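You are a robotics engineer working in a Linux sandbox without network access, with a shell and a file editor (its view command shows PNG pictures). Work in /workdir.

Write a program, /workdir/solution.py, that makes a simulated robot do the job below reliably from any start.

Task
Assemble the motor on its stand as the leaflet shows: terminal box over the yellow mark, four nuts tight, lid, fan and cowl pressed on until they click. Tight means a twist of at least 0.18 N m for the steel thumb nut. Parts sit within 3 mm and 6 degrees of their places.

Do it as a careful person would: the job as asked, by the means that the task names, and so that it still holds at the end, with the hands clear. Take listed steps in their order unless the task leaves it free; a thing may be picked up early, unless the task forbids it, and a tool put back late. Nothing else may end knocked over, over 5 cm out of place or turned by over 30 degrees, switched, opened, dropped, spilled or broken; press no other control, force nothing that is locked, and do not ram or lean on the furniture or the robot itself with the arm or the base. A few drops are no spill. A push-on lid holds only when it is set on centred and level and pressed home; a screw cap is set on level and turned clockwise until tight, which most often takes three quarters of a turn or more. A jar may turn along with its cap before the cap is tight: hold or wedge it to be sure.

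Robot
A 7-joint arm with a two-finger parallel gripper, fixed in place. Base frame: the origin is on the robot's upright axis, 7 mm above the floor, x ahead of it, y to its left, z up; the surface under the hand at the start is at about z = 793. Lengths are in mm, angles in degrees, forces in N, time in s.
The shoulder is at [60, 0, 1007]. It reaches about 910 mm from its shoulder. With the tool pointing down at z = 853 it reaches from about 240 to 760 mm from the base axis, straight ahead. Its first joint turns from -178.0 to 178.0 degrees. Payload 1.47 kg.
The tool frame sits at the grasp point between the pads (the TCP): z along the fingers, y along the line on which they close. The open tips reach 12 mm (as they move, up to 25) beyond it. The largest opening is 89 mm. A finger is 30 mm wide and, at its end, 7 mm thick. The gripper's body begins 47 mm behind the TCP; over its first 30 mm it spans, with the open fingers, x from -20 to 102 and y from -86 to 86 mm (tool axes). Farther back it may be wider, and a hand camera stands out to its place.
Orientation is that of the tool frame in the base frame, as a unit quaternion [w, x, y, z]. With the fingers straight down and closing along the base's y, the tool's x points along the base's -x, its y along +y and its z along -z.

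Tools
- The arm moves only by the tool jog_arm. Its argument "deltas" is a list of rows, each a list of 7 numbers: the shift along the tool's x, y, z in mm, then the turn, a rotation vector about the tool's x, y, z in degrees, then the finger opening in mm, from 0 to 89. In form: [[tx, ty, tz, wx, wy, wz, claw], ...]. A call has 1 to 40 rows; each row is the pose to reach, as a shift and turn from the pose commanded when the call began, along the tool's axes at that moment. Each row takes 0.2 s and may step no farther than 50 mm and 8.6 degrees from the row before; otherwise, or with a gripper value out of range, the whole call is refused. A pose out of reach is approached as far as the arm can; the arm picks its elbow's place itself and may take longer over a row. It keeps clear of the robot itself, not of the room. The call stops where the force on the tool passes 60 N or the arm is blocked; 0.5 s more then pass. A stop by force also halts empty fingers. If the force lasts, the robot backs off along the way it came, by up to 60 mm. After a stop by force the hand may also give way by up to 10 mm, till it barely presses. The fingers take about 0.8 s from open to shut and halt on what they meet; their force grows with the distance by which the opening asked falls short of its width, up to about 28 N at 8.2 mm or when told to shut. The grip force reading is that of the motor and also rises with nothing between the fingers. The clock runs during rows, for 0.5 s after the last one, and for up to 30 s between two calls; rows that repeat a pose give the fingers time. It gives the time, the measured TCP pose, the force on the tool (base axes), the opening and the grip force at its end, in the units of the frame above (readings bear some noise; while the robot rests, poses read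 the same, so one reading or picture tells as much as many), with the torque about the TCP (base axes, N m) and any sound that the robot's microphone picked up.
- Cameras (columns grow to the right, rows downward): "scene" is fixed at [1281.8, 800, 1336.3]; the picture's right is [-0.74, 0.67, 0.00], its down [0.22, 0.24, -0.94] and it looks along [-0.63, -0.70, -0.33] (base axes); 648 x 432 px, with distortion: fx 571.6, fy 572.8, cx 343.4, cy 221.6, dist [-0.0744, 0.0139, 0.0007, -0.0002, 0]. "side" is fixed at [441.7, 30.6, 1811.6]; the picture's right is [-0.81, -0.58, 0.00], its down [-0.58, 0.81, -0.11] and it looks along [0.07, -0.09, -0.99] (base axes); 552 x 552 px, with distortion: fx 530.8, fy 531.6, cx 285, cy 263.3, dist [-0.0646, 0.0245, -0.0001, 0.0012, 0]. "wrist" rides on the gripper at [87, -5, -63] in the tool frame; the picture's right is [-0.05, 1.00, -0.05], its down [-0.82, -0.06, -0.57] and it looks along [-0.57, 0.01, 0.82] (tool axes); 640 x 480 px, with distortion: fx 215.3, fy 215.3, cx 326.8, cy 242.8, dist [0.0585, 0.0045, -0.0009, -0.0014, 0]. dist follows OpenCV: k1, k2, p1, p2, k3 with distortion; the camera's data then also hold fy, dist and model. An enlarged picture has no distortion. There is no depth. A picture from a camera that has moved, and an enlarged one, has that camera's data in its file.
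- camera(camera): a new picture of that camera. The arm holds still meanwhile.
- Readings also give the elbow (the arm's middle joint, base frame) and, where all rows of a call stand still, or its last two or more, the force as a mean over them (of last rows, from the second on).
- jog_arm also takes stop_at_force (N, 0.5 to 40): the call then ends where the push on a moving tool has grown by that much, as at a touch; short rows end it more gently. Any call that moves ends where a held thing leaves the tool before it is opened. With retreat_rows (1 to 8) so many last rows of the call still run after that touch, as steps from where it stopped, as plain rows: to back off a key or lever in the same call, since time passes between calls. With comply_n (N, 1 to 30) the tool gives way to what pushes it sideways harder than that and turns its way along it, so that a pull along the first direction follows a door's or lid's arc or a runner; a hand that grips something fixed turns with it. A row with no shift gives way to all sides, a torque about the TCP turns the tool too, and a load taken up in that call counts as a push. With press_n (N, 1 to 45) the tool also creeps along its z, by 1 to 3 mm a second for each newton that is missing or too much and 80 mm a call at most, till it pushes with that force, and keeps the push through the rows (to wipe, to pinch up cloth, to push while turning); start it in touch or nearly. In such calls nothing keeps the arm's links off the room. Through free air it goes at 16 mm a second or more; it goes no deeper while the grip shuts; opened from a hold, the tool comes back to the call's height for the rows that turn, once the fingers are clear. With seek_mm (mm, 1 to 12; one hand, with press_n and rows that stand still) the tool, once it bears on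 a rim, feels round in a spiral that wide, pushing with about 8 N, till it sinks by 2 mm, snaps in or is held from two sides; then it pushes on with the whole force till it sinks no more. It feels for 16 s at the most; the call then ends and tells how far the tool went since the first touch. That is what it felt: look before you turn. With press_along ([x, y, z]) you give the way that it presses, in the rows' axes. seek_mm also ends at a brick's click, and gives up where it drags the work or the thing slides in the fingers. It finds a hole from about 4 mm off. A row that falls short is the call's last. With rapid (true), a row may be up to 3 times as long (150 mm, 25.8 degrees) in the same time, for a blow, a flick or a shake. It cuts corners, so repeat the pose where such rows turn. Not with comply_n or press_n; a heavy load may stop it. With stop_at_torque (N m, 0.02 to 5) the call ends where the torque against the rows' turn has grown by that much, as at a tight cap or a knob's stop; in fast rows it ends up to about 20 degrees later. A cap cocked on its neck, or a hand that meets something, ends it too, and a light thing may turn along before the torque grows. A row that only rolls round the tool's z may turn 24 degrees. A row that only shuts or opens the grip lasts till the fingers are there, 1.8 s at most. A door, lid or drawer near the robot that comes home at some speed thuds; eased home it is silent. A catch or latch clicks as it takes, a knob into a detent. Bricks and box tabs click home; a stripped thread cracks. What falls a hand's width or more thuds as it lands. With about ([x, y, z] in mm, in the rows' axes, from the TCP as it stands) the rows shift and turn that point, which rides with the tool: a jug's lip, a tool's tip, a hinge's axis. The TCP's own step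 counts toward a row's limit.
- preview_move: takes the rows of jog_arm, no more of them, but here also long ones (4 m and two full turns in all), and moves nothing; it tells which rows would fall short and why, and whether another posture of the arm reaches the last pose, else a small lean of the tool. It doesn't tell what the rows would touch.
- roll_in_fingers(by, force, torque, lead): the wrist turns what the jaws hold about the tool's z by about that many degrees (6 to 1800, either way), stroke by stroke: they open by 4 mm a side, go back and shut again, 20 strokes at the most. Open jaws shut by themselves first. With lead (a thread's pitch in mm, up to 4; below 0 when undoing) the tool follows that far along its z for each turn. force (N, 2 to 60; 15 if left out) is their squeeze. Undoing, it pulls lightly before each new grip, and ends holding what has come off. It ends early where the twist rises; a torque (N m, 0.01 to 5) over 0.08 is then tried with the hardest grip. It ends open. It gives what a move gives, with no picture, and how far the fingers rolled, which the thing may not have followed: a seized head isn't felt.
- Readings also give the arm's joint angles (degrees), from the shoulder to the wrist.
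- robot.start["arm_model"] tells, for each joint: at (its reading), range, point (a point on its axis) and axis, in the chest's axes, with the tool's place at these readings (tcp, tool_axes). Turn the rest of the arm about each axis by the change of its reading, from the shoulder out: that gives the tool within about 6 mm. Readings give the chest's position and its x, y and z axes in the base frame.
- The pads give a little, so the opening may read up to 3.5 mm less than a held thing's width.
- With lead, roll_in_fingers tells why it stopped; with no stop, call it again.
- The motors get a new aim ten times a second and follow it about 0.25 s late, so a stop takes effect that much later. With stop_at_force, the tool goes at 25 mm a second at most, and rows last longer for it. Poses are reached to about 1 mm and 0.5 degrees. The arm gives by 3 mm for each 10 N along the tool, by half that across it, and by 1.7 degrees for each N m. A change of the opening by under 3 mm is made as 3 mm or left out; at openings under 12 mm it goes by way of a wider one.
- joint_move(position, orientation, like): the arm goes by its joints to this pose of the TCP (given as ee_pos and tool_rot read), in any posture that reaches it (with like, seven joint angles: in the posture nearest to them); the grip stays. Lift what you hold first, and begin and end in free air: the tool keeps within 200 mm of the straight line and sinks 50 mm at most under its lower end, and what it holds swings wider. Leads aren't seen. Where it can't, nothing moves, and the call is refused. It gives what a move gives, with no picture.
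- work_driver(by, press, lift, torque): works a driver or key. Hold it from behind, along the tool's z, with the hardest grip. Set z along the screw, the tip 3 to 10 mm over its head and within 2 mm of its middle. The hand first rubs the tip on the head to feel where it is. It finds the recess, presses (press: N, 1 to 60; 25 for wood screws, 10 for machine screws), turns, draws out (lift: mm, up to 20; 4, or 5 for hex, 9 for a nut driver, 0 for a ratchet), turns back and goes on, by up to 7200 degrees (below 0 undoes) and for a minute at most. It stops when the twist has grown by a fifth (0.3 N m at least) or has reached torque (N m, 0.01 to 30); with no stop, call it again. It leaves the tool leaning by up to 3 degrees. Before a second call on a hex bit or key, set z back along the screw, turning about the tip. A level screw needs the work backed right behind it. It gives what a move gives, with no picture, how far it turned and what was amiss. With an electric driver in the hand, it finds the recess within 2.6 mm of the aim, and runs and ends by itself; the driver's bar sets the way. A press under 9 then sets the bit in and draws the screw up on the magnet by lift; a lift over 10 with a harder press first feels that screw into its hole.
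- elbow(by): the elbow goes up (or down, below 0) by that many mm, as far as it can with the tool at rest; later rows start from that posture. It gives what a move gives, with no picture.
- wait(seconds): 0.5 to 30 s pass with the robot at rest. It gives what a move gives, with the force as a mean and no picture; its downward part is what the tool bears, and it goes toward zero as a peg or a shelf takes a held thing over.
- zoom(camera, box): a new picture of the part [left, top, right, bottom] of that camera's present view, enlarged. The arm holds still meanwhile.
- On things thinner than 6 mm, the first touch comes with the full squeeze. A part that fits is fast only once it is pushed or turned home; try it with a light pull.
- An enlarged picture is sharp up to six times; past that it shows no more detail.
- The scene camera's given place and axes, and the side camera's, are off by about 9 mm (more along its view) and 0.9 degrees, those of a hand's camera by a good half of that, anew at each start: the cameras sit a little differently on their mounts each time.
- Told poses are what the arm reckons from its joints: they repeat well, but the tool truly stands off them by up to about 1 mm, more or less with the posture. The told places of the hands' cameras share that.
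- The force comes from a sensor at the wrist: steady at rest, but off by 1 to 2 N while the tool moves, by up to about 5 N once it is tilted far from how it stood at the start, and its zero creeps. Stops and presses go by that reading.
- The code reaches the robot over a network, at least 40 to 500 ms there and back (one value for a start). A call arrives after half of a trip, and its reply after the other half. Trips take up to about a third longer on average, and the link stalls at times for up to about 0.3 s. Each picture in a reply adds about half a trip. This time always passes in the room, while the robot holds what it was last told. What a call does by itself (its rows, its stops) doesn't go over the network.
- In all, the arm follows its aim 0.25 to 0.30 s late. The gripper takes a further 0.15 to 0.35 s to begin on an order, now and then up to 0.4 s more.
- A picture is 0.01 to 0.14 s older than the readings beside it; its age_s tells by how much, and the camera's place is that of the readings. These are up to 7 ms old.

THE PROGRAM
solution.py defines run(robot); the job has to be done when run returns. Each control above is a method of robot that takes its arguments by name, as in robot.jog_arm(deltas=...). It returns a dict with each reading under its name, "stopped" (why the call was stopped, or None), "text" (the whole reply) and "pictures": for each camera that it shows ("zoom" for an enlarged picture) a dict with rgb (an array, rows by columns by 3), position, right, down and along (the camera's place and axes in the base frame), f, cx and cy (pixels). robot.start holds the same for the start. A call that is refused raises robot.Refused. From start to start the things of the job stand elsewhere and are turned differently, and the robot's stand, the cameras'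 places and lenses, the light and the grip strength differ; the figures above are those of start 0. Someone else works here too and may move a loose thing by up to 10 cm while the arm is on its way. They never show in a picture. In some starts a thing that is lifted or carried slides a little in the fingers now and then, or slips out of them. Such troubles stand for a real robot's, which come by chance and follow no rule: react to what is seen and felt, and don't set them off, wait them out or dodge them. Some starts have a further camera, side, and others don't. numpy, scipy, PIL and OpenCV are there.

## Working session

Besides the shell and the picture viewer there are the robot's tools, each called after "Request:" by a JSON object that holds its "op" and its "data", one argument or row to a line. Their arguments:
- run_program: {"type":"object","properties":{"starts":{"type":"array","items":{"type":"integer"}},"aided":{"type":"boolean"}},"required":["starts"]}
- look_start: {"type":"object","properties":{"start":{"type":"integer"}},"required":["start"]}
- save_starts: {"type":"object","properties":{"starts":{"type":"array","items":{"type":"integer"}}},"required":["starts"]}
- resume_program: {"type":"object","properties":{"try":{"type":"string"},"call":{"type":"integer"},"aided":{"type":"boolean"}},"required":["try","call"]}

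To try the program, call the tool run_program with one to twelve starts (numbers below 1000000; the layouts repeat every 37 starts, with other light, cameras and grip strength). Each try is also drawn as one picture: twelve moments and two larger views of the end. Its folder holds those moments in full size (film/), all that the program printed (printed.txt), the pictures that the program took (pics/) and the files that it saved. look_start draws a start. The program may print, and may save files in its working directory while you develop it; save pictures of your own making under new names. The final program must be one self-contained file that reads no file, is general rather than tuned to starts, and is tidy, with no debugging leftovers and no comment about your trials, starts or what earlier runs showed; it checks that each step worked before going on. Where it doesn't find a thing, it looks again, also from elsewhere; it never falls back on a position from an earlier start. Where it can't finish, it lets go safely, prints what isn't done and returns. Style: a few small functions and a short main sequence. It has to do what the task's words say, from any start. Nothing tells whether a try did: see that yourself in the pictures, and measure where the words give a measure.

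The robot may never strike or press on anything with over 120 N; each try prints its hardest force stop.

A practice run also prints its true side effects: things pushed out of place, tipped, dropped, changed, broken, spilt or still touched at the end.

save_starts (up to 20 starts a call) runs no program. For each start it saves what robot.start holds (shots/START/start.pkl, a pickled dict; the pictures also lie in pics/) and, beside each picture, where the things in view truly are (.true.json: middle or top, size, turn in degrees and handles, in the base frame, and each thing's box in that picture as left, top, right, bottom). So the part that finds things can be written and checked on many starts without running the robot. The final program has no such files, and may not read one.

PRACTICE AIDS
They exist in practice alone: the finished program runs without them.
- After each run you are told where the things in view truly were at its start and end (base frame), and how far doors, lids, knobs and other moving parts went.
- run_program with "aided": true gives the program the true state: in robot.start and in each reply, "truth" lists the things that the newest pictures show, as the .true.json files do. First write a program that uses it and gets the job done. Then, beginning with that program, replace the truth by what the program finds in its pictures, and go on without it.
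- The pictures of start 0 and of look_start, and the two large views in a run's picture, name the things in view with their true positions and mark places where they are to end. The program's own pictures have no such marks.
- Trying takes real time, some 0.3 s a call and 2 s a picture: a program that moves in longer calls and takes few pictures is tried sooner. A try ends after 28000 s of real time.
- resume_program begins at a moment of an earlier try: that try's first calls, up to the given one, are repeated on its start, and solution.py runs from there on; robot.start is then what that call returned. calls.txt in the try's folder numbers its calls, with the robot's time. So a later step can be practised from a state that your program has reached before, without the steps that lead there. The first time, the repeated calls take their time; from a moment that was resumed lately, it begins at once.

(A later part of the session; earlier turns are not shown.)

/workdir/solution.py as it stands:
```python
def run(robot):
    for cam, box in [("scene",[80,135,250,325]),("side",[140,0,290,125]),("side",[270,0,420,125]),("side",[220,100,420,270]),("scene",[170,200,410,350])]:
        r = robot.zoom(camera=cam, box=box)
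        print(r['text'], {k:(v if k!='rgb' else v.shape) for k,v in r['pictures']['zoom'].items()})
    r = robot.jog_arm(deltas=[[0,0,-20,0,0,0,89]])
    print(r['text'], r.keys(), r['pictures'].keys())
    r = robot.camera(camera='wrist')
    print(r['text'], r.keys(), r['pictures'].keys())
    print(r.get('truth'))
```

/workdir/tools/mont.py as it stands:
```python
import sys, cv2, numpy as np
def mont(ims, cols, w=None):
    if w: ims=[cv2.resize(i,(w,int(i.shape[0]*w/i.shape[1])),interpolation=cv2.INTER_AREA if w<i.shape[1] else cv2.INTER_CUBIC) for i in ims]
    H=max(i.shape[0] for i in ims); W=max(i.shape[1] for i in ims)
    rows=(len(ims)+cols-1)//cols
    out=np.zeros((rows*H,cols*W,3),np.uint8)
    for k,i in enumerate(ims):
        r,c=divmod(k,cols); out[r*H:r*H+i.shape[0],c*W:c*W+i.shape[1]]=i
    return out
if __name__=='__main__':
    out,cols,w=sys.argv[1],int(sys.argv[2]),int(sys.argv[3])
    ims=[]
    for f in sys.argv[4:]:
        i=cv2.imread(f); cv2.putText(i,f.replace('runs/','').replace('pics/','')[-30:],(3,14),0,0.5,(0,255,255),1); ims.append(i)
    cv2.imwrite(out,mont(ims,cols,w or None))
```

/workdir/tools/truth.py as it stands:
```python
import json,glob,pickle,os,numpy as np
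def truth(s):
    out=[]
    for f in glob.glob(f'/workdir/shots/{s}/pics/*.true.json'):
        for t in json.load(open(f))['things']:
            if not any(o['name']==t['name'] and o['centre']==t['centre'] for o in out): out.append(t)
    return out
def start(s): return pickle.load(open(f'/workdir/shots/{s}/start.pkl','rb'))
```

View /workdir/tmp/m.png

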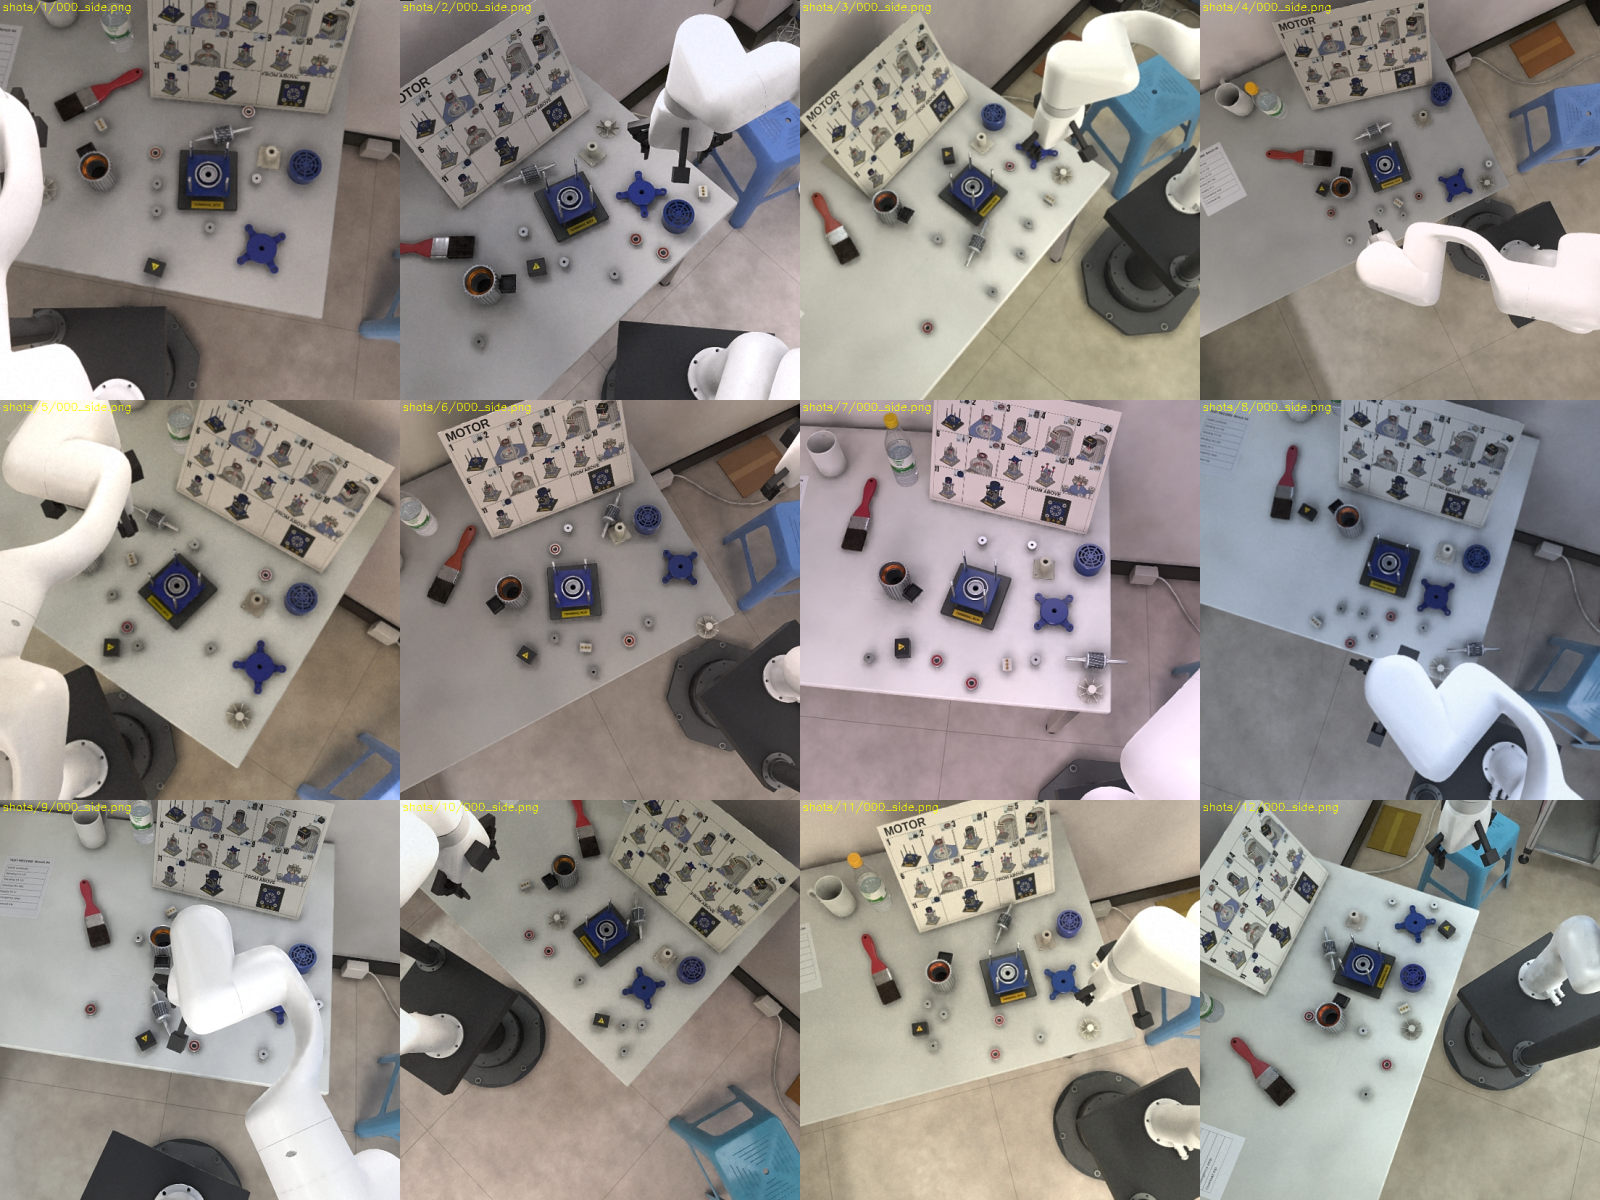

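```bash
cd /workdir && python3 -c "
import sys; sys.path.insert(0,'tools')
from truth import *
for s in range(40):
    T=truth(s); d=start(s)
    g=lambda n:([t for t in T if t['name']==n]+[dict(centre=[0,0,0],yaw=0,tilt=0)])[0]
    I=lambda v:[int(x) for x in v]
    r=g('rotor'); st=g('motor stand'); l=g('leaflet'); sa=g('stator')
    print(s,len(T),I(d['ee_pos']),list(d['pictures']).count('side'),'rot',I(r['centre']),r['yaw'],r['tilt'],'stand',I(st['centre']),st['yaw'],'leaf',I(l['centre'][:2]),l['yaw'],'stator',I(sa['centre'][:2]),sa['yaw'],[ (t['name'],t['tilt']) for t in T if t['tilt'] and t['name']!='rotor'], round(max(np.hypot(*t['centre'][:2]) for t in T if t['name']!='leaflet')),round(min(np.hypot(*t['centre'][:2]) for t in T if t['name']!='leaflet')))
import collections
S=collections.defaultdict(set)
for s in range(40):
    for t in truth(s): S[t['name']].add(tuple(t['size']))
for k,v in S.items(): print(k,v)
"
python3 tools/mont.py tmp/m.png 3 500 shots/{1,2,3,4,5,6,7,8,9,10,11,12}/pics/000_scene.png
```

```text
0 15 [413, -300, 1059] 1 rot [588, -286, 811] -168.0 90 stand [590, -154, 865] -179.0 leaf [737, -370] -144.0 stator [811, -61] 94.0 [] 813 358
1 16 [-22, 444, 1115] 1 rot [305, 595, 827] 102.0 90 stand [267, 489, 881] -3.0 leaf [0, 0] 0 stator [18, 518] -151.0 [] 852 330
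2 14 [413, 148, 1065] 1 rot [478, 459, 812] -151.0 90 stand [408, 349, 865] -58.0 leaf [0, 0] 0 stator [198, 493] 8.0 [] 695 337
3 14 [266, 382, 1146] 1 rot [279, 584, 821] 30.0 90 stand [402, 507, 874] -77.0 leaf [0, 0] 0 stator [477, 707] -62.0 [] 853 408
4 14 [426, -232, 1054] 1 rot [330, -599, 822] 89.0 90 stand [340, -473, 875] 175.0 leaf [0, 0] 0 stator [485, -474] -34.0 [] 745 289
5 16 [386, 368, 1105] 1 rot [467, 457, 821] -146.0 90 stand [438, 267, 874] -71.0 leaf [0, 0] 0 stator [287, 446] 127.0 [] 882 321
6 13 [442, -134, 1090] 1 rot [683, 120, 825] -147.0 90 stand [0, 0, 0] 0 leaf [0, 0] 0 stator [656, 466] -178.0 [] 805 313
7 13 [372, -93, 1121] 1 rot [418, 89, 822] -12.0 90 stand [0, 0, 0] 0 leaf [0, 0] 0 stator [658, 504] -47.0 [] 829 374
8 14 [187, 360, 1113] 1 rot [317, 202, 819] -157.0 90 stand [447, 488, 873] -86.0 leaf [0, 0] 0 stator [525, 646] 152.0 [] 913 358
9 14 [420, 99, 1050] 1 rot [458, 220, 813] 135.0 90 stand [593, 111, 867] -97.0 leaf [0, 0] 0 stator [604, 277] -69.0 [] 797 426
10 14 [85, 360, 1149] 1 rot [356, 580, 815] -141.0 90 stand [308, 487, 868] -20.0 leaf [0, 0] 0 stator [111, 558] -23.0 [] 765 391
11 14 [416, 87, 1057] 1 rot [753, 164, 815] -137.0 90 stand [600, 224, 868] -101.0 leaf [0, 0] 0 stator [687, 381] 55.0 [] 786 385
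12 14 [366, 137, 1083] 1 rot [449, 478, 812] 73.0 90 stand [343, 426, 866] -53.0 leaf [0, 0] 0 stator [272, 557] 30.0 [] 695 358
13 14 [120, 346, 1055] 1 rot [423, 494, 811] -40.0 90 stand [499, 331, 865] -106.0 leaf [0, 0] 0 stator [563, 466] -98.0 [] 804 320
14 13 [385, -65, 1135] 1 rot [683, 225, 821] -156.0 90 stand [0, 0, 0] 0 leaf [0, 0] 0 stator [513, 467] -6.0 [] 784 424
15 15 [411, 317, 1087] 1 rot [346, 429, 826] 11.0 90 stand [430, 356, 879] -50.0 leaf [649, 555] -34.0 stator [303, 543] 101.0 [] 727 337
16 13 [155, 370, 1131] 1 rot [606, 375, 810] 105.0 90 stand [0, 0, 0] 0 leaf [0, 0] 0 stator [447, 511] 84.0 [] 713 290
17 13 [384, 9, 1142] 1 rot [466, 280, 809] 89.0 90 stand [0, 0, 0] 0 leaf [0, 0] 0 stator [624, 525] -141.0 [] 815 378
18 14 [214, 425, 1084] 1 rot [298, 289, 810] 173.0 90 stand [324, 465, 864] -42.0 leaf [0, 0] 0 stator [218, 564] -166.0 [] 743 376
19 14 [358, 157, 1121] 1 rot [773, 26, 825] -11.0 90 stand [570, 163, 878] -97.0 leaf [0, 0] 0 stator [509, 532] -9.0 [] 776 370
20 14 [371, 124, 1072] 1 rot [348, 579, 817] 101.0 90 stand [468, 482, 870] -28.0 leaf [0, 0] 0 stator [502, 683] -147.0 [] 848 368
21 13 [206, 473, 1126] 1 rot [674, 268, 812] -156.0 90 stand [0, 0, 0] 0 leaf [0, 0] 0 stator [490, 595] 21.0 [] 771 397
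22 13 [391, 2, 1149] 1 rot [673, 317, 825] 43.0 90 stand [0, 0, 0] 0 leaf [0, 0] 0 stator [490, 688] -3.0 [] 845 441
23 14 [370, 126, 1109] 1 rot [493, 436, 827] 178.0 90 stand [406, 346, 880] -43.0 leaf [0, 0] 0 stator [307, 564] 11.0 [] 694 344
24 14 [239, 471, 1112] 1 rot [411, 506, 810] 59.0 90 stand [520, 358, 863] -146.0 leaf [0, 0] 0 stator [440, 607] -136.0 [] 750 283
25 13 [14, 462, 1138] 1 rot [380, 556, 817] 73.0 90 stand [0, 0, 0] 0 leaf [0, 0] 0 stator [219, 601] 94.0 [] 673 365
26 14 [5, 365, 1067] 1 rot [98, 474, 813] 45.0 90 stand [295, 491, 867] -92.0 leaf [0, 0] 0 stator [-16, 533] 1.0 [] 669 339
27 13 [388, 51, 1161] 1 rot [478, 304, 822] 15.0 90 stand [0, 0, 0] 0 leaf [0, 0] 0 stator [257, 431] 8.0 [] 730 378
28 14 [337, 316, 1167] 1 rot [656, 274, 825] 76.0 90 stand [512, 331, 879] -76.0 leaf [0, 0] 0 stator [562, 557] -32.0 [] 791 372
29 14 [458, 16, 1151] 1 rot [625, 193, 849] -136.0 55 stand [619, 268, 873] -67.0 leaf [0, 0] 0 stator [567, 546] 5.0 [] 877 421
30 13 [374, 111, 1077] 1 rot [462, -516, 821] 120.0 90 stand [0, 0, 0] 0 leaf [0, 0] 0 stator [468, -148] 131.0 [] 710 321
31 14 [192, 460, 1137] 1 rot [617, 349, 865] -89.0 16 stand [469, 422, 864] -22.0 leaf [0, 0] 0 stator [362, 510] -35.0 [] 741 403
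32 13 [388, -49, 1082] 1 rot [573, 433, 814] 115.0 90 stand [0, 0, 0] 0 leaf [0, 0] 0 stator [190, 523] -162.0 [] 739 411
33 14 [251, 270, 1069] 1 rot [444, 304, 828] 27.0 90 stand [592, 232, 881] -101.0 leaf [0, 0] 0 stator [515, 411] -39.0 [] 816 368
34 14 [382, -81, 1069] 1 rot [732, 274, 827] 159.0 90 stand [538, 207, 880] -66.0 leaf [0, 0] 0 stator [617, 453] 65.0 [] 782 413
35 13 [349, -80, 1102] 1 rot [593, 225, 826] 107.0 90 stand [0, 0, 0] 0 leaf [0, 0] 0 stator [527, 478] -33.0 [] 711 333
36 14 [436, -72, 1115] 1 rot [749, -218, 814] 95.0 90 stand [675, -118, 867] -148.0 leaf [0, 0] 0 stator [799, -27] -83.0 [] 841 394
37 13 [330, -324, 1152] 1 rot [589, -277, 811] -165.0 90 stand [0, 0, 0] 0 leaf [0, 0] 0 stator [811, -61] 94.0 [] 813 358
38 16 [179, 436, 1142] 1 rot [305, 595, 827] 101.0 90 stand [267, 489, 881] -3.0 leaf [356, 768] -7.0 stator [18, 518] -151.0 [] 852 330
39 15 [135, 437, 1144] 1 rot [478, 459, 812] -151.0 90 stand [408, 349, 865] -58.0 leaf [0, 0] 0 stator [198, 493] 8.0 [] 721 337
ball bearing {(30.0, 30.0, 9.0)}
stator {(71.0, 105.0, 80.0)}
rotor {(37.0, 37.0, 138.0)}
end shield {(92.0, 92.0, 19.0)}
terminal board {(28.0, 20.0, 22.0)}
steel thumb nut {(24.0, 24.0, 16.0)}
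terminal box lid {(40.0, 32.0, 26.0)}
cooling fan {(58.0, 58.0, 24.0)}
fan cowl {(71.0, 71.0, 40.0)}
motor stand {(132.0, 140.0, 144.0)}
leaflet {(420.0, 193.0, 265.0)}
dusting brush {(220.0, 51.0, 17.0)}
lid {(32.0, 32.0, 13.0)}
```

View /workdir/tmp/m.png

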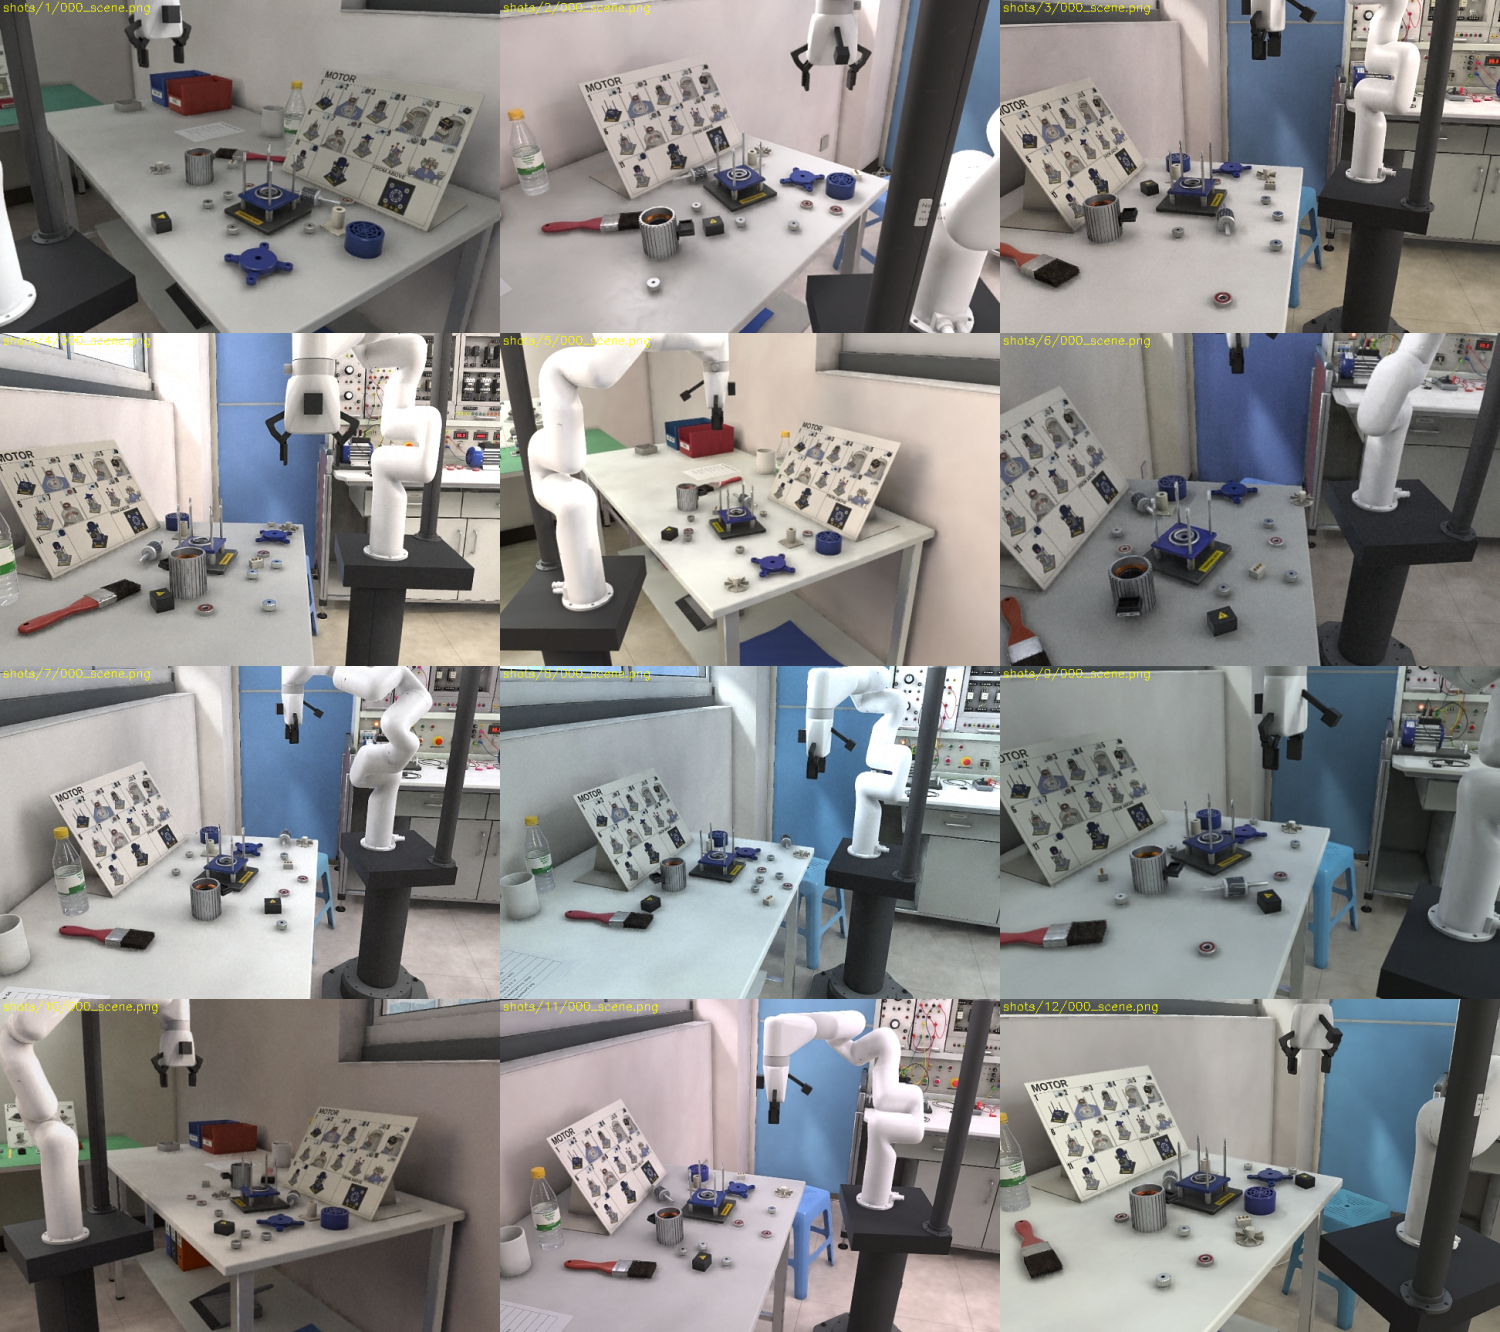

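```bash
cd /workdir && cat > tools/ortho.py <<'E'
import sys; sys.path.insert(0,'/workdir/tools')
from truth import *
from mont import mont
import cv2
def proj(p,P):
    d=P-p['position']; x=d@p['right']; y=d@p['down']; z=d@p['along']; x=x/z;y=y/z
    k=p.get('dist',np.zeros(5)); r=x*x+y*y; s=1+k[0]*r+k[1]*r*r
    return np.stack([(x*s+2*k[2]*x*y+k[3]*(r+2*x*x))*p['f']+p['cx'],(y*s+k[2]*(r+2*y*y)+2*k[3]*x*y)*p.get('fy',p['f'])+p['cy']],-1)
if __name__=='__main__':
  ims=[]
  for s in map(int,sys.argv[1:]):
    T=truth(s); d=start(s)
    c=np.mean([t['centre'] for t in T if t['name'] not in('leaflet','lid')],0); z=min(t['foot_top_z'][0] for t in T if t['name']=='stator')
    a=c[:2]/np.linalg.norm(c[:2]); b=np.array([a[1],-a[0]])
    u,v=np.meshgrid(np.arange(400)*2.2-440,950-np.arange(330)*2.2)
    P=np.stack([u*b[0]+v*a[0],u*b[1]+v*a[1],u*0+z],-1)
    q=proj(d['pictures']['side'],P).astype(np.float32)
    im=cv2.remap(d['pictures']['side']['rgb'][...,::-1].copy(),q[...,0],q[...,1],cv2.INTER_CUBIC)
    cv2.circle(im,(200,int(950/2.2)),int(760/2.2),(0,255,0),1)
    cv2.putText(im,str(s),(3,20),0,0.7,(0,255,255),2); ims.append(im)
  cv2.imwrite('/workdir/tmp/m.png',mont(ims,4))
E
python3 tools/ortho.py 13 14 15 16 17 18 19 20 21 22 23 24; cp tmp/m.png tmp/m1.png; python3 tools/ortho.py 25 26 27 28 29 30 31 32 33 34 35 36
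```

```text
(no output)
```

View /workdir/tmp/m1.png

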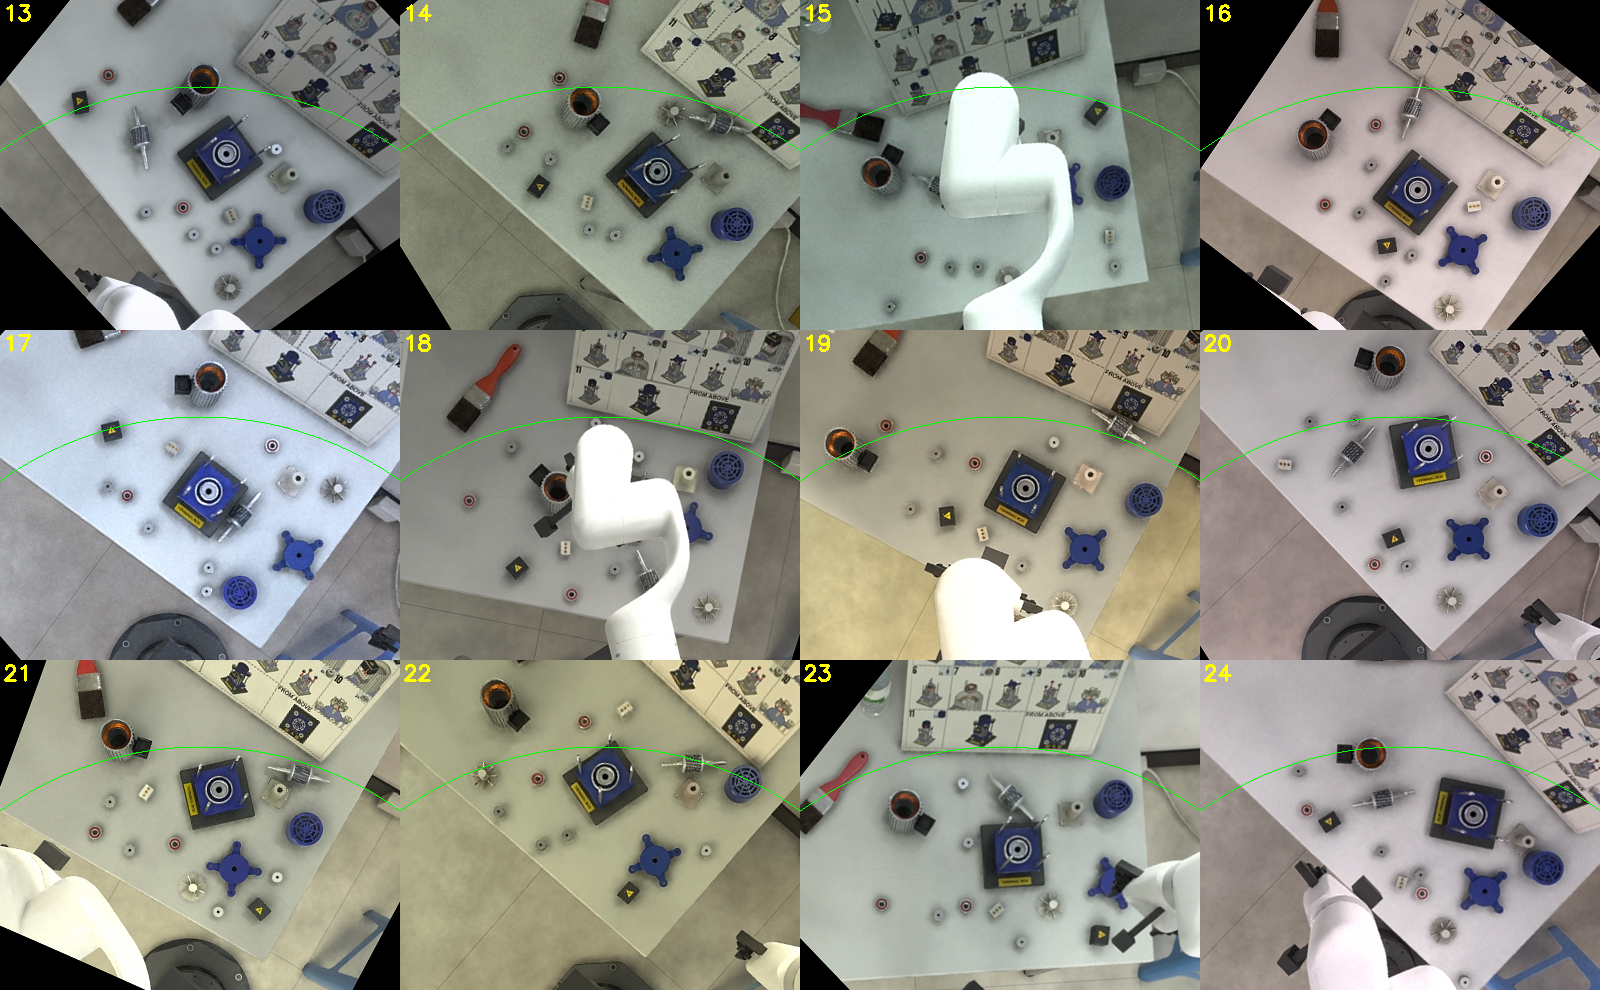

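View /workdir/tmp/m.png

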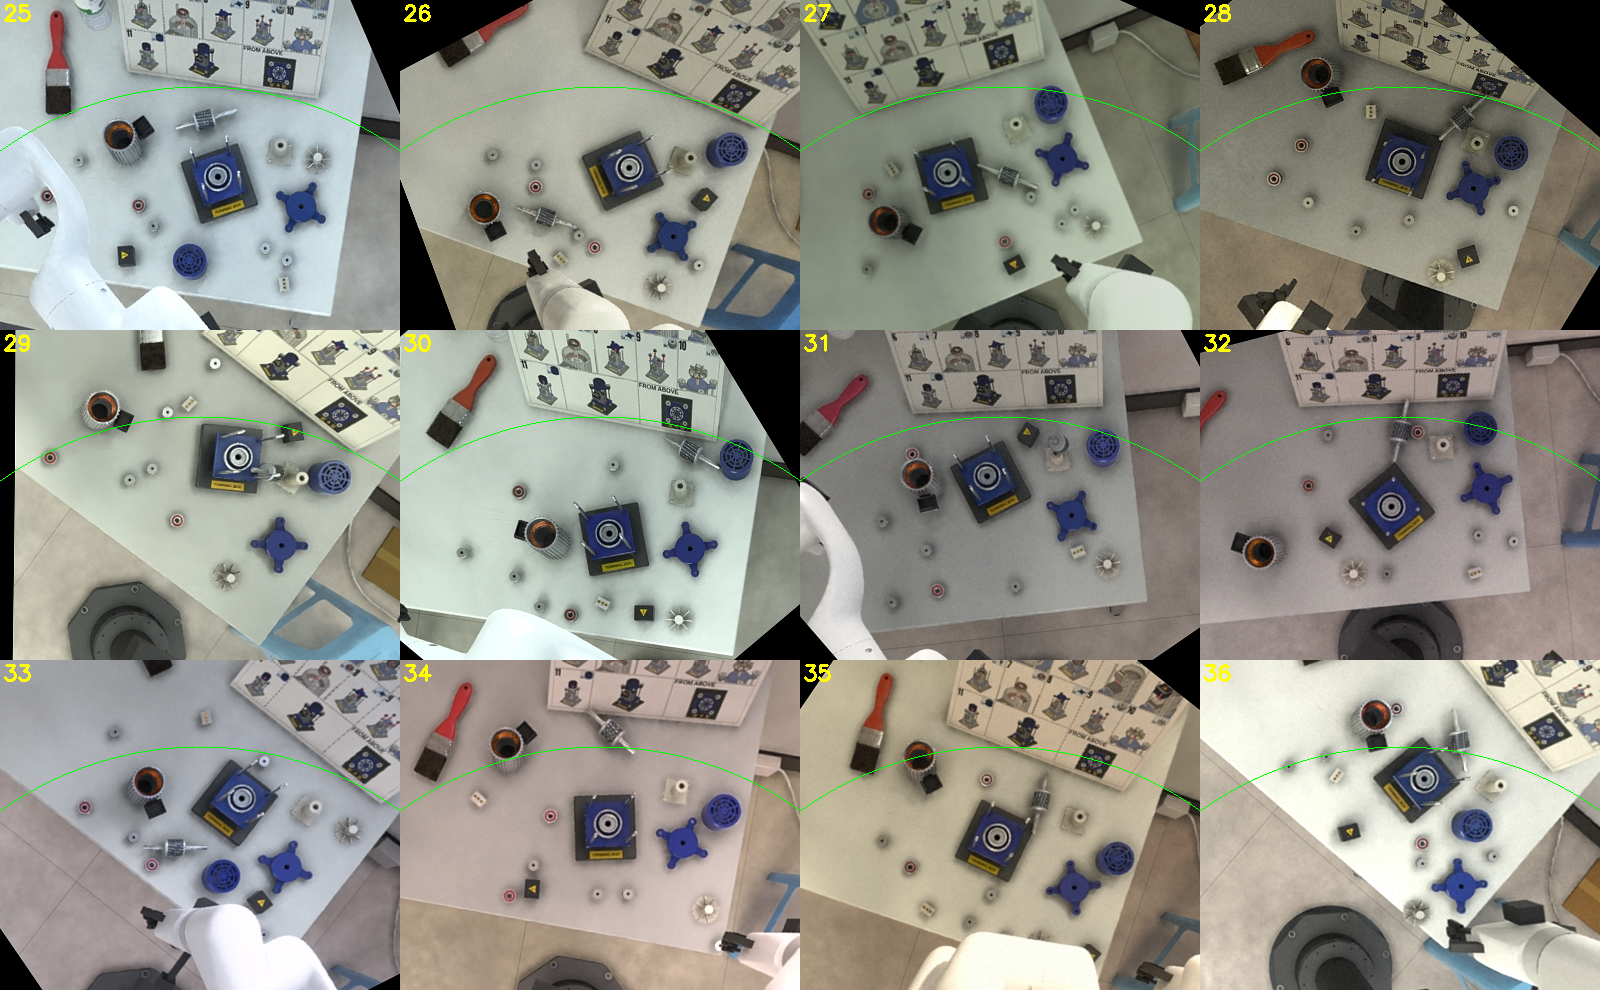

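```bash
cd /workdir && mkdir -p dev && cat > dev/base0.py <<'E'
import numpy as np, time, pickle, os
from scipy.spatial.transform import Rotation as Rot
np.set_printoptions(precision=2, suppress=True, linewidth=160)
def quat2R(q): return Rot.from_quat([q[1],q[2],q[3],q[0]]).as_matrix()
def rz(a): return Rot.from_euler('z',a,degrees=True).as_matrix()
def ry(a): return Rot.from_euler('y',a,degrees=True).as_matrix()
def rx(a): return Rot.from_euler('x',a,degrees=True).as_matrix()
def down(yaw): return rz(yaw)@np.diag([1.,-1,-1])
def wrap(a): return (a+180)%360-180
def az(p): return np.degrees(np.arctan2(p[1],p[0]-60))
class Arm:
    def __init__(s,robot):
        s.r=robot; s.take(robot.start); s.cp=s.p.copy(); s.cR=s.R.copy(); s.claw=min(89,robot.start['opening']); s.log=[]
    def take(s,r):
        s.last=r; s.p=np.array(r['ee_pos']); s.R=quat2R(r['tool_rot']); s.F=np.array(r['contact_force']); return r
    def show(s,tag=''):
        r=s.last
        extra={k:v for k,v in r.items() if k not in('text','clock','ee_pos','tool_rot','contact_force','ft_torque','opening','grasp_force','joint angles','elbow',"joints allow a turn about the tool's z of",'chest position','chest axes','truth','pictures','arm_model') and v is not None}
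        print(tag,'t',r['clock'],'p',s.p,'err',s.p-s.cp,np.degrees(Rot.from_matrix(s.R@s.cR.T).as_rotvec()),'F',r['contact_force'],r['ft_torque'],'o',r['opening'],r['grasp_force'],extra)
    def rows(s,poses,claw=None,**kw):
        if claw is not None: s.claw=claw
        for i in range(0,len(poses),40):
            ch=poses[i:i+40]
            rows=[[*map(float,s.cR.T@(p-s.cp)),*map(float,np.degrees(Rot.from_matrix(s.cR.T@R).as_rotvec())),float(s.claw)] for p,R in ch]
            r=s.take(s.r.jog_arm(deltas=rows,**kw))
            if r['stopped'] or 'press_n' in kw or 'comply_n' in kw:
                s.cp,s.cR=s.p.copy(),s.R.copy(); return r
            s.cp,s.cR=np.array(ch[-1][0],float),ch[-1][1]
        return r
    def line(s,p,R=None,claw=None,step=40,ang=8,hold=0,**kw):
        p=np.array(p,float); R=s.cR if R is None else R
        w=Rot.from_matrix(s.cR.T@R).as_rotvec()
        n=int(max(1,np.ceil(np.linalg.norm(p-s.cp)/step),np.ceil(np.degrees(np.linalg.norm(w))/ang)))
        return s.rows([(s.cp+(p-s.cp)*k/n,s.cR@Rot.from_rotvec(w*k/n).as_matrix()) for k in list(range(1,n+1))+[n]*hold],claw,**kw)
    def swing(s,p,R,claw=None):
        def dec(p,R):
            z=R[:,2]; ax=np.cross([0,0,-1.],z); n=np.linalg.norm(ax); t=ax/n*np.arctan2(n,-z[2]) if n>1e-9 else np.zeros(3)
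            R0=Rot.from_rotvec(-t).as_matrix()@R; a=az(p)
            return np.array([a,np.hypot(p[0]-60,p[1]),p[2],wrap(np.degrees(np.arctan2(R0[1,0],R0[0,0]))-a),*(rz(-a)@t)[:2]])
        def enc(v): return np.array([60,0,0])+rz(v[0])@[v[1],0,v[2]], rz(v[0])@Rot.from_rotvec([v[4],v[5],0]).as_matrix()@down(v[3])
        a,b=dec(s.cp,s.cR),dec(np.array(p,float),R); d=b-a
        n=int(max(1,np.ceil(np.linalg.norm([np.radians(d[0])*max(a[1],b[1]),d[1],d[2]])/40),np.ceil((abs(d[0])+abs(d[3])+np.degrees(np.hypot(d[4],d[5])))/8)))
        P=[enc(a+d*k/n) for k in range(1,n+1)]
        for i in range(0,n,20):
            r=s.rows(P[i:i+20],claw)
            if r['stopped']: break
        return r
    def grip(s,c,n=1): return s.rows([(s.cp,s.cR)]*n,c)
def proj(p,P):
    d=P-p['position']; x=d@p['right']; y=d@p['down']; z=d@p['along']; x=x/z;y=y/z
    k=p.get('dist',np.zeros(5)); r=x*x+y*y; s=1+k[0]*r+k[1]*r*r
    return np.stack([(x*s+2*k[2]*x*y+k[3]*(r+2*x*x))*p['f']+p['cx'],(y*s+k[2]*(r+2*y*y)+2*k[3]*x*y)*p.get('fy',p['f'])+p['cy']],-1)
class Eye:
    def __init__(s,robot,arm):
        s.r=robot; s.a=arm; s.c={}
        for n in ('wrist','scene','side'):
            s.c[n]=robot.start['pictures'].get(n) or robot.camera(camera=n)['pictures'][n]
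        w=s.c['wrist']; s.m={k:arm.R.T@w[k] for k in('right','down','along')}; s.mp=arm.R.T@(w['position']-arm.p)
    def zoom(s,P,rad,cam='wrist'):
        c=dict(s.c[cam])
        if cam=='wrist': c.update({k:s.a.R@v for k,v in s.m.items()},position=s.a.p+s.a.R@s.mp)
        u=proj(c,np.array(P,float)); h=rad*c['f']/((P-c['position'])@c['along']); H,W=c['rgb'].shape[:2]; h=min(h,H/2); w=h*W/H
        u=np.clip(u,[w,h],[W-w,H-h])
        r=s.r.zoom(camera=cam,box=[int(u[0]-w),int(u[1]-h),int(u[0]+w),int(u[1]+h)])
        s.truth=r.get('truth'); return r['pictures']['zoom']
E
cat dev/base0.py - > solution.py <<'E'
def run(robot):
    t0=time.time()
    print(os.getcwd(), os.listdir('.'), os.cpu_count())
    a=Arm(robot); e=Eye(robot,a); T=robot.start['truth']
    g=lambda n:[t for t in T if t['name']==n]
    S=np.array(g('motor stand')[0]['centre']); z0=g('stator')[0]['foot_top_z'][0]
    print(T)
    a.swing([S[0],S[1],z0+200],down(az(S)+90)); a.show()
    for yaw in (160,90,20,-50,-120):
        a.swing([S[0],S[1],z0+180],down(az(S)+yaw)); a.show(); print(a.last['joint angles'],a.last['tool_rot'])
        e.zoom(np.array([S[0],S[1],z0+50]),90)
    e.zoom(np.array([S[0],S[1],z0+45]),40)
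    e.zoom(np.array([S[0],S[1],z0+70]),90,'scene')
    for n in ('ball bearing','steel thumb nut','terminal board','terminal box lid','cooling fan','fan cowl','end shield','rotor','stator'):
        t=g(n)[0]; c=np.array(t['centre'])
        a.swing([c[0],c[1],z0+180],down(az(c)+100))
        for yaw in (100,-100):
            a.swing([c[0],c[1],z0+(170 if n in('terminal box lid','ball bearing') else 125)],down(az(c)+yaw)); a.show(n)
            e.zoom(c,max(t['size'])*0.65)
        a.line([c[0],c[1],z0+180])
        e.zoom(c,max(t['size'])*0.65,'scene')
    print(time.time()-t0)
E
```

```text
(no output)
```

Request:
{"op": "run_program", "data": {
  "starts": [26],
  "aided": true
}}

```text
start 26: the program ran to its end; ended at 155 s after 94 calls; force stops 0; side effects: none; picture: runs/004_start26/film.png
truly, at the start (base frame, mm): ball bearing middle [108.0, 545.0, 799.0], turned 82.0 degrees; ball bearing middle [165.0, 368.0, 799.0], turned -6.0 degrees; stator middle [-16.0, 533.0, 835.0], turned 1.0 degrees; rotor middle [98.0, 474.0, 813.0], turned 45.0 degrees; end shield middle [327.0, 313.0, 804.0], turned -41.0 degrees; terminal board middle [86.0, 379.0, 806.0], turned 108.0 degrees; steel thumb nut middle [129.0, 587.0, 803.0], turned -64.0 degrees; steel thumb nut middle [145.0, 407.0, 803.0], turned 131.0 degrees; steel thumb nut middle [54.0, 649.0, 803.0], turned 25.0 degrees; steel thumb nut middle [350.0, 232.0, 803.0], turned 104.0 degrees; terminal box lid middle [425.0, 355.0, 808.0], turned -157.0 degrees; cooling fan middle [252.0, 227.0, 807.0], turned -16.0 degrees; fan cowl middle [513.0, 429.0, 815.0], turned -167.0 degrees; motor stand middle [295.0, 491.0, 867.0], turned -92.0 degrees
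truly, at the end (base frame, mm): ball bearing middle [108.0, 545.0, 799.0], turned 82.0 degrees; ball bearing middle [165.0, 368.0, 799.0], turned -6.0 degrees; stator middle [-16.0, 533.0, 835.0], turned 1.0 degrees; rotor middle [98.0, 474.0, 813.0], turned 45.0 degrees; end shield middle [327.0, 313.0, 804.0], turned -41.0 degrees; terminal board middle [86.0, 379.0, 806.0], turned 108.0 degrees; steel thumb nut middle [129.0, 587.0, 803.0], turned -64.0 degrees; steel thumb nut middle [145.0, 407.0, 803.0], turned 131.0 degrees; steel thumb nut middle [54.0, 649.0, 803.0], turned 25.0 degrees; steel thumb nut middle [350.0, 232.0, 803.0], turned 104.0 degrees; terminal box lid middle [425.0, 355.0, 808.0], turned -157.0 degrees; cooling fan middle [252.0, 227.0, 807.0], turned -16.0 degrees; fan cowl middle [513.0, 429.0, 815.0], turned -167.0 degrees; motor stand middle [295.0, 491.0, 867.0], turned -92.0 degrees; dusting brush middle [159.0, 902.0, 803.0], turned -174.0 degrees
 -42.5, 98.0, 13.1, 69.0, 111.0] [0.0, 0.885, -0.466, -0.001]
ball bearing t 24.2 p [107.9 544.7 964.8] err [-0.1 -0.3 -0.2] [ 0.11  0.   -0.04] F [-0.6, 0.3, 0.4] [-0.05, -0.08, 0.0] o 88.8 0.0 {}
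ball bearing t 30.6 p [107.6 544.6 964.8] err [-0.4 -0.4 -0.2] [0.13 0.1  0.09] F [0.1, 0.1, 0.0] [-0.01, 0.02, 0.0] o 88.8 0.1 {}
steel thumb nut t 39.3 p [129.2 586.7 919.8] err [ 0.2 -0.3 -0.2] [-0.23 -0.01 -0.09] F [0.2, 0.7, -0.1] [-0.1, 0.03, 0.01] o 88.8 0.1 {}
steel thumb nut t 45.7 p [128.7 587.  919.5] err [-0.3 -0.  -0.5] [-0.21  0.15 -0.32] F [0.0, 0.0, 0.1] [0.01, 0.01, 0.0] o 88.8 0.2 {}
terminal board t 54.5 p [ 86.7 378.6 919.6] err [ 0.7 -0.4 -0.4] [-0.22 -0.13 -0.12] F [-0.7, -0.1, 0.5] [0.02, -0.09, 0.0] o 88.8 0.0 {}
terminal board t 60.9 p [ 86.5 379.2 920.4] err [0.5 0.2 0.4] [-0.1   0.13 -0.08] F [-0.4, 0.3, 0.1] [-0.04, -0.05, 0.01] o 88.8 0.2 {}
terminal box lid t 70.6 p [425.  355.2 965.5] err [0.  0.2 0.5] [-0.07 -0.22  0.05] F [-0.2, 0.0, 0.2] [0.0, -0.03, 0.01] o 88.8 0.1 {}
terminal box lid t 77.0 p [425.9 354.7 965.3] err [ 0.9 -0.3  0.3] [ 0.15  0.05 -0.15] F [-0.1, -0.2, 0.1] [0.04, -0.03, 0.01] o 88.8 0.0 {}
cooling fan t 85.7 p [252.2 226.9 920.6] err [ 0.2 -0.1  0.6] [ 0.11 -0.03 -0.15] F [-0.3, -0.5, 0.3] [0.07, -0.04, 0.01] o 88.8 0.1 {}
cooling fan t 92.0 p [251.7 226.7 919.5] err [-0.3 -0.3 -0.5] [0.05 0.1  0.07] F [-0.3, 0.0, 0.1] [0.01, -0.03, 0.01] o 88.8 0.1 {}
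fan cowl t 100.8 p [513.4 428.9 920.6] err [ 0.4 -0.1  0.6] [-0.07  0.14  0.09] F [-0.2, -0.2, 0.6] [0.04, -0.02, 0.01] o 88.8 0.0 {}
fan cowl t 107.2 p [513.  428.6 919.9] err [ 0.  -0.4 -0.1] [ 0.05 -0.16 -0.16] F [-0.5, -0.1, -0.5] [0.02, -0.06, 0.01] o 88.8 0.1 {}
end shield t 116.1 p [327.  312.4 919.8] err [ 0.  -0.6 -0.2] [ 0.    0.   -0.02] F [-0.2, 0.0, 0.5] [0.0, -0.03, 0.01] o 88.8 0.0 {}
end shield t 122.5 p [327.3 313.  920. ] err [ 0.3 -0.   0. ] [-0.05 -0.1   0.05] F [-0.4, 0.0, 0.0] [0.0, -0.06, 0.01] o 88.8 0.1 {}
rotor t 132.2 p [ 98.3 474.5 920.4] err [0.3 0.5 0.4] [ 0.11  0.01 -0.14] F [-0.4, -0.5, 0.3] [0.09, -0.06, 0.01] o 88.8 0.1 {}
rotor t 138.6 p [ 98.5 474.1 919.9] err [ 0.5  0.1 -0.1] [-0.11  0.01 -0.12] F [-0.8, 0.1, 0.5] [-0.01, -0.11, 0.02] o 88.8 0.0 {}
stator t 147.6 p [-16.4 532.8 920.8] err [-0.4 -0.2  0.8] [ 0.02 -0.11 -0.06] F [-0.5, 0.3, 0.3] [-0.03, -0.06, 0.01] o 88.8 0.0 {}
stator t 154.0 p [-15.9 532.6 920.3] err [ 0.1 -0.4  0.3] [-0.12 -0.34 -0.18] F [-0.5, 0.3, 0.2] [-0.03, -0.06, 0.02] o 88.8 0.2 {}
106.7697172164917
```

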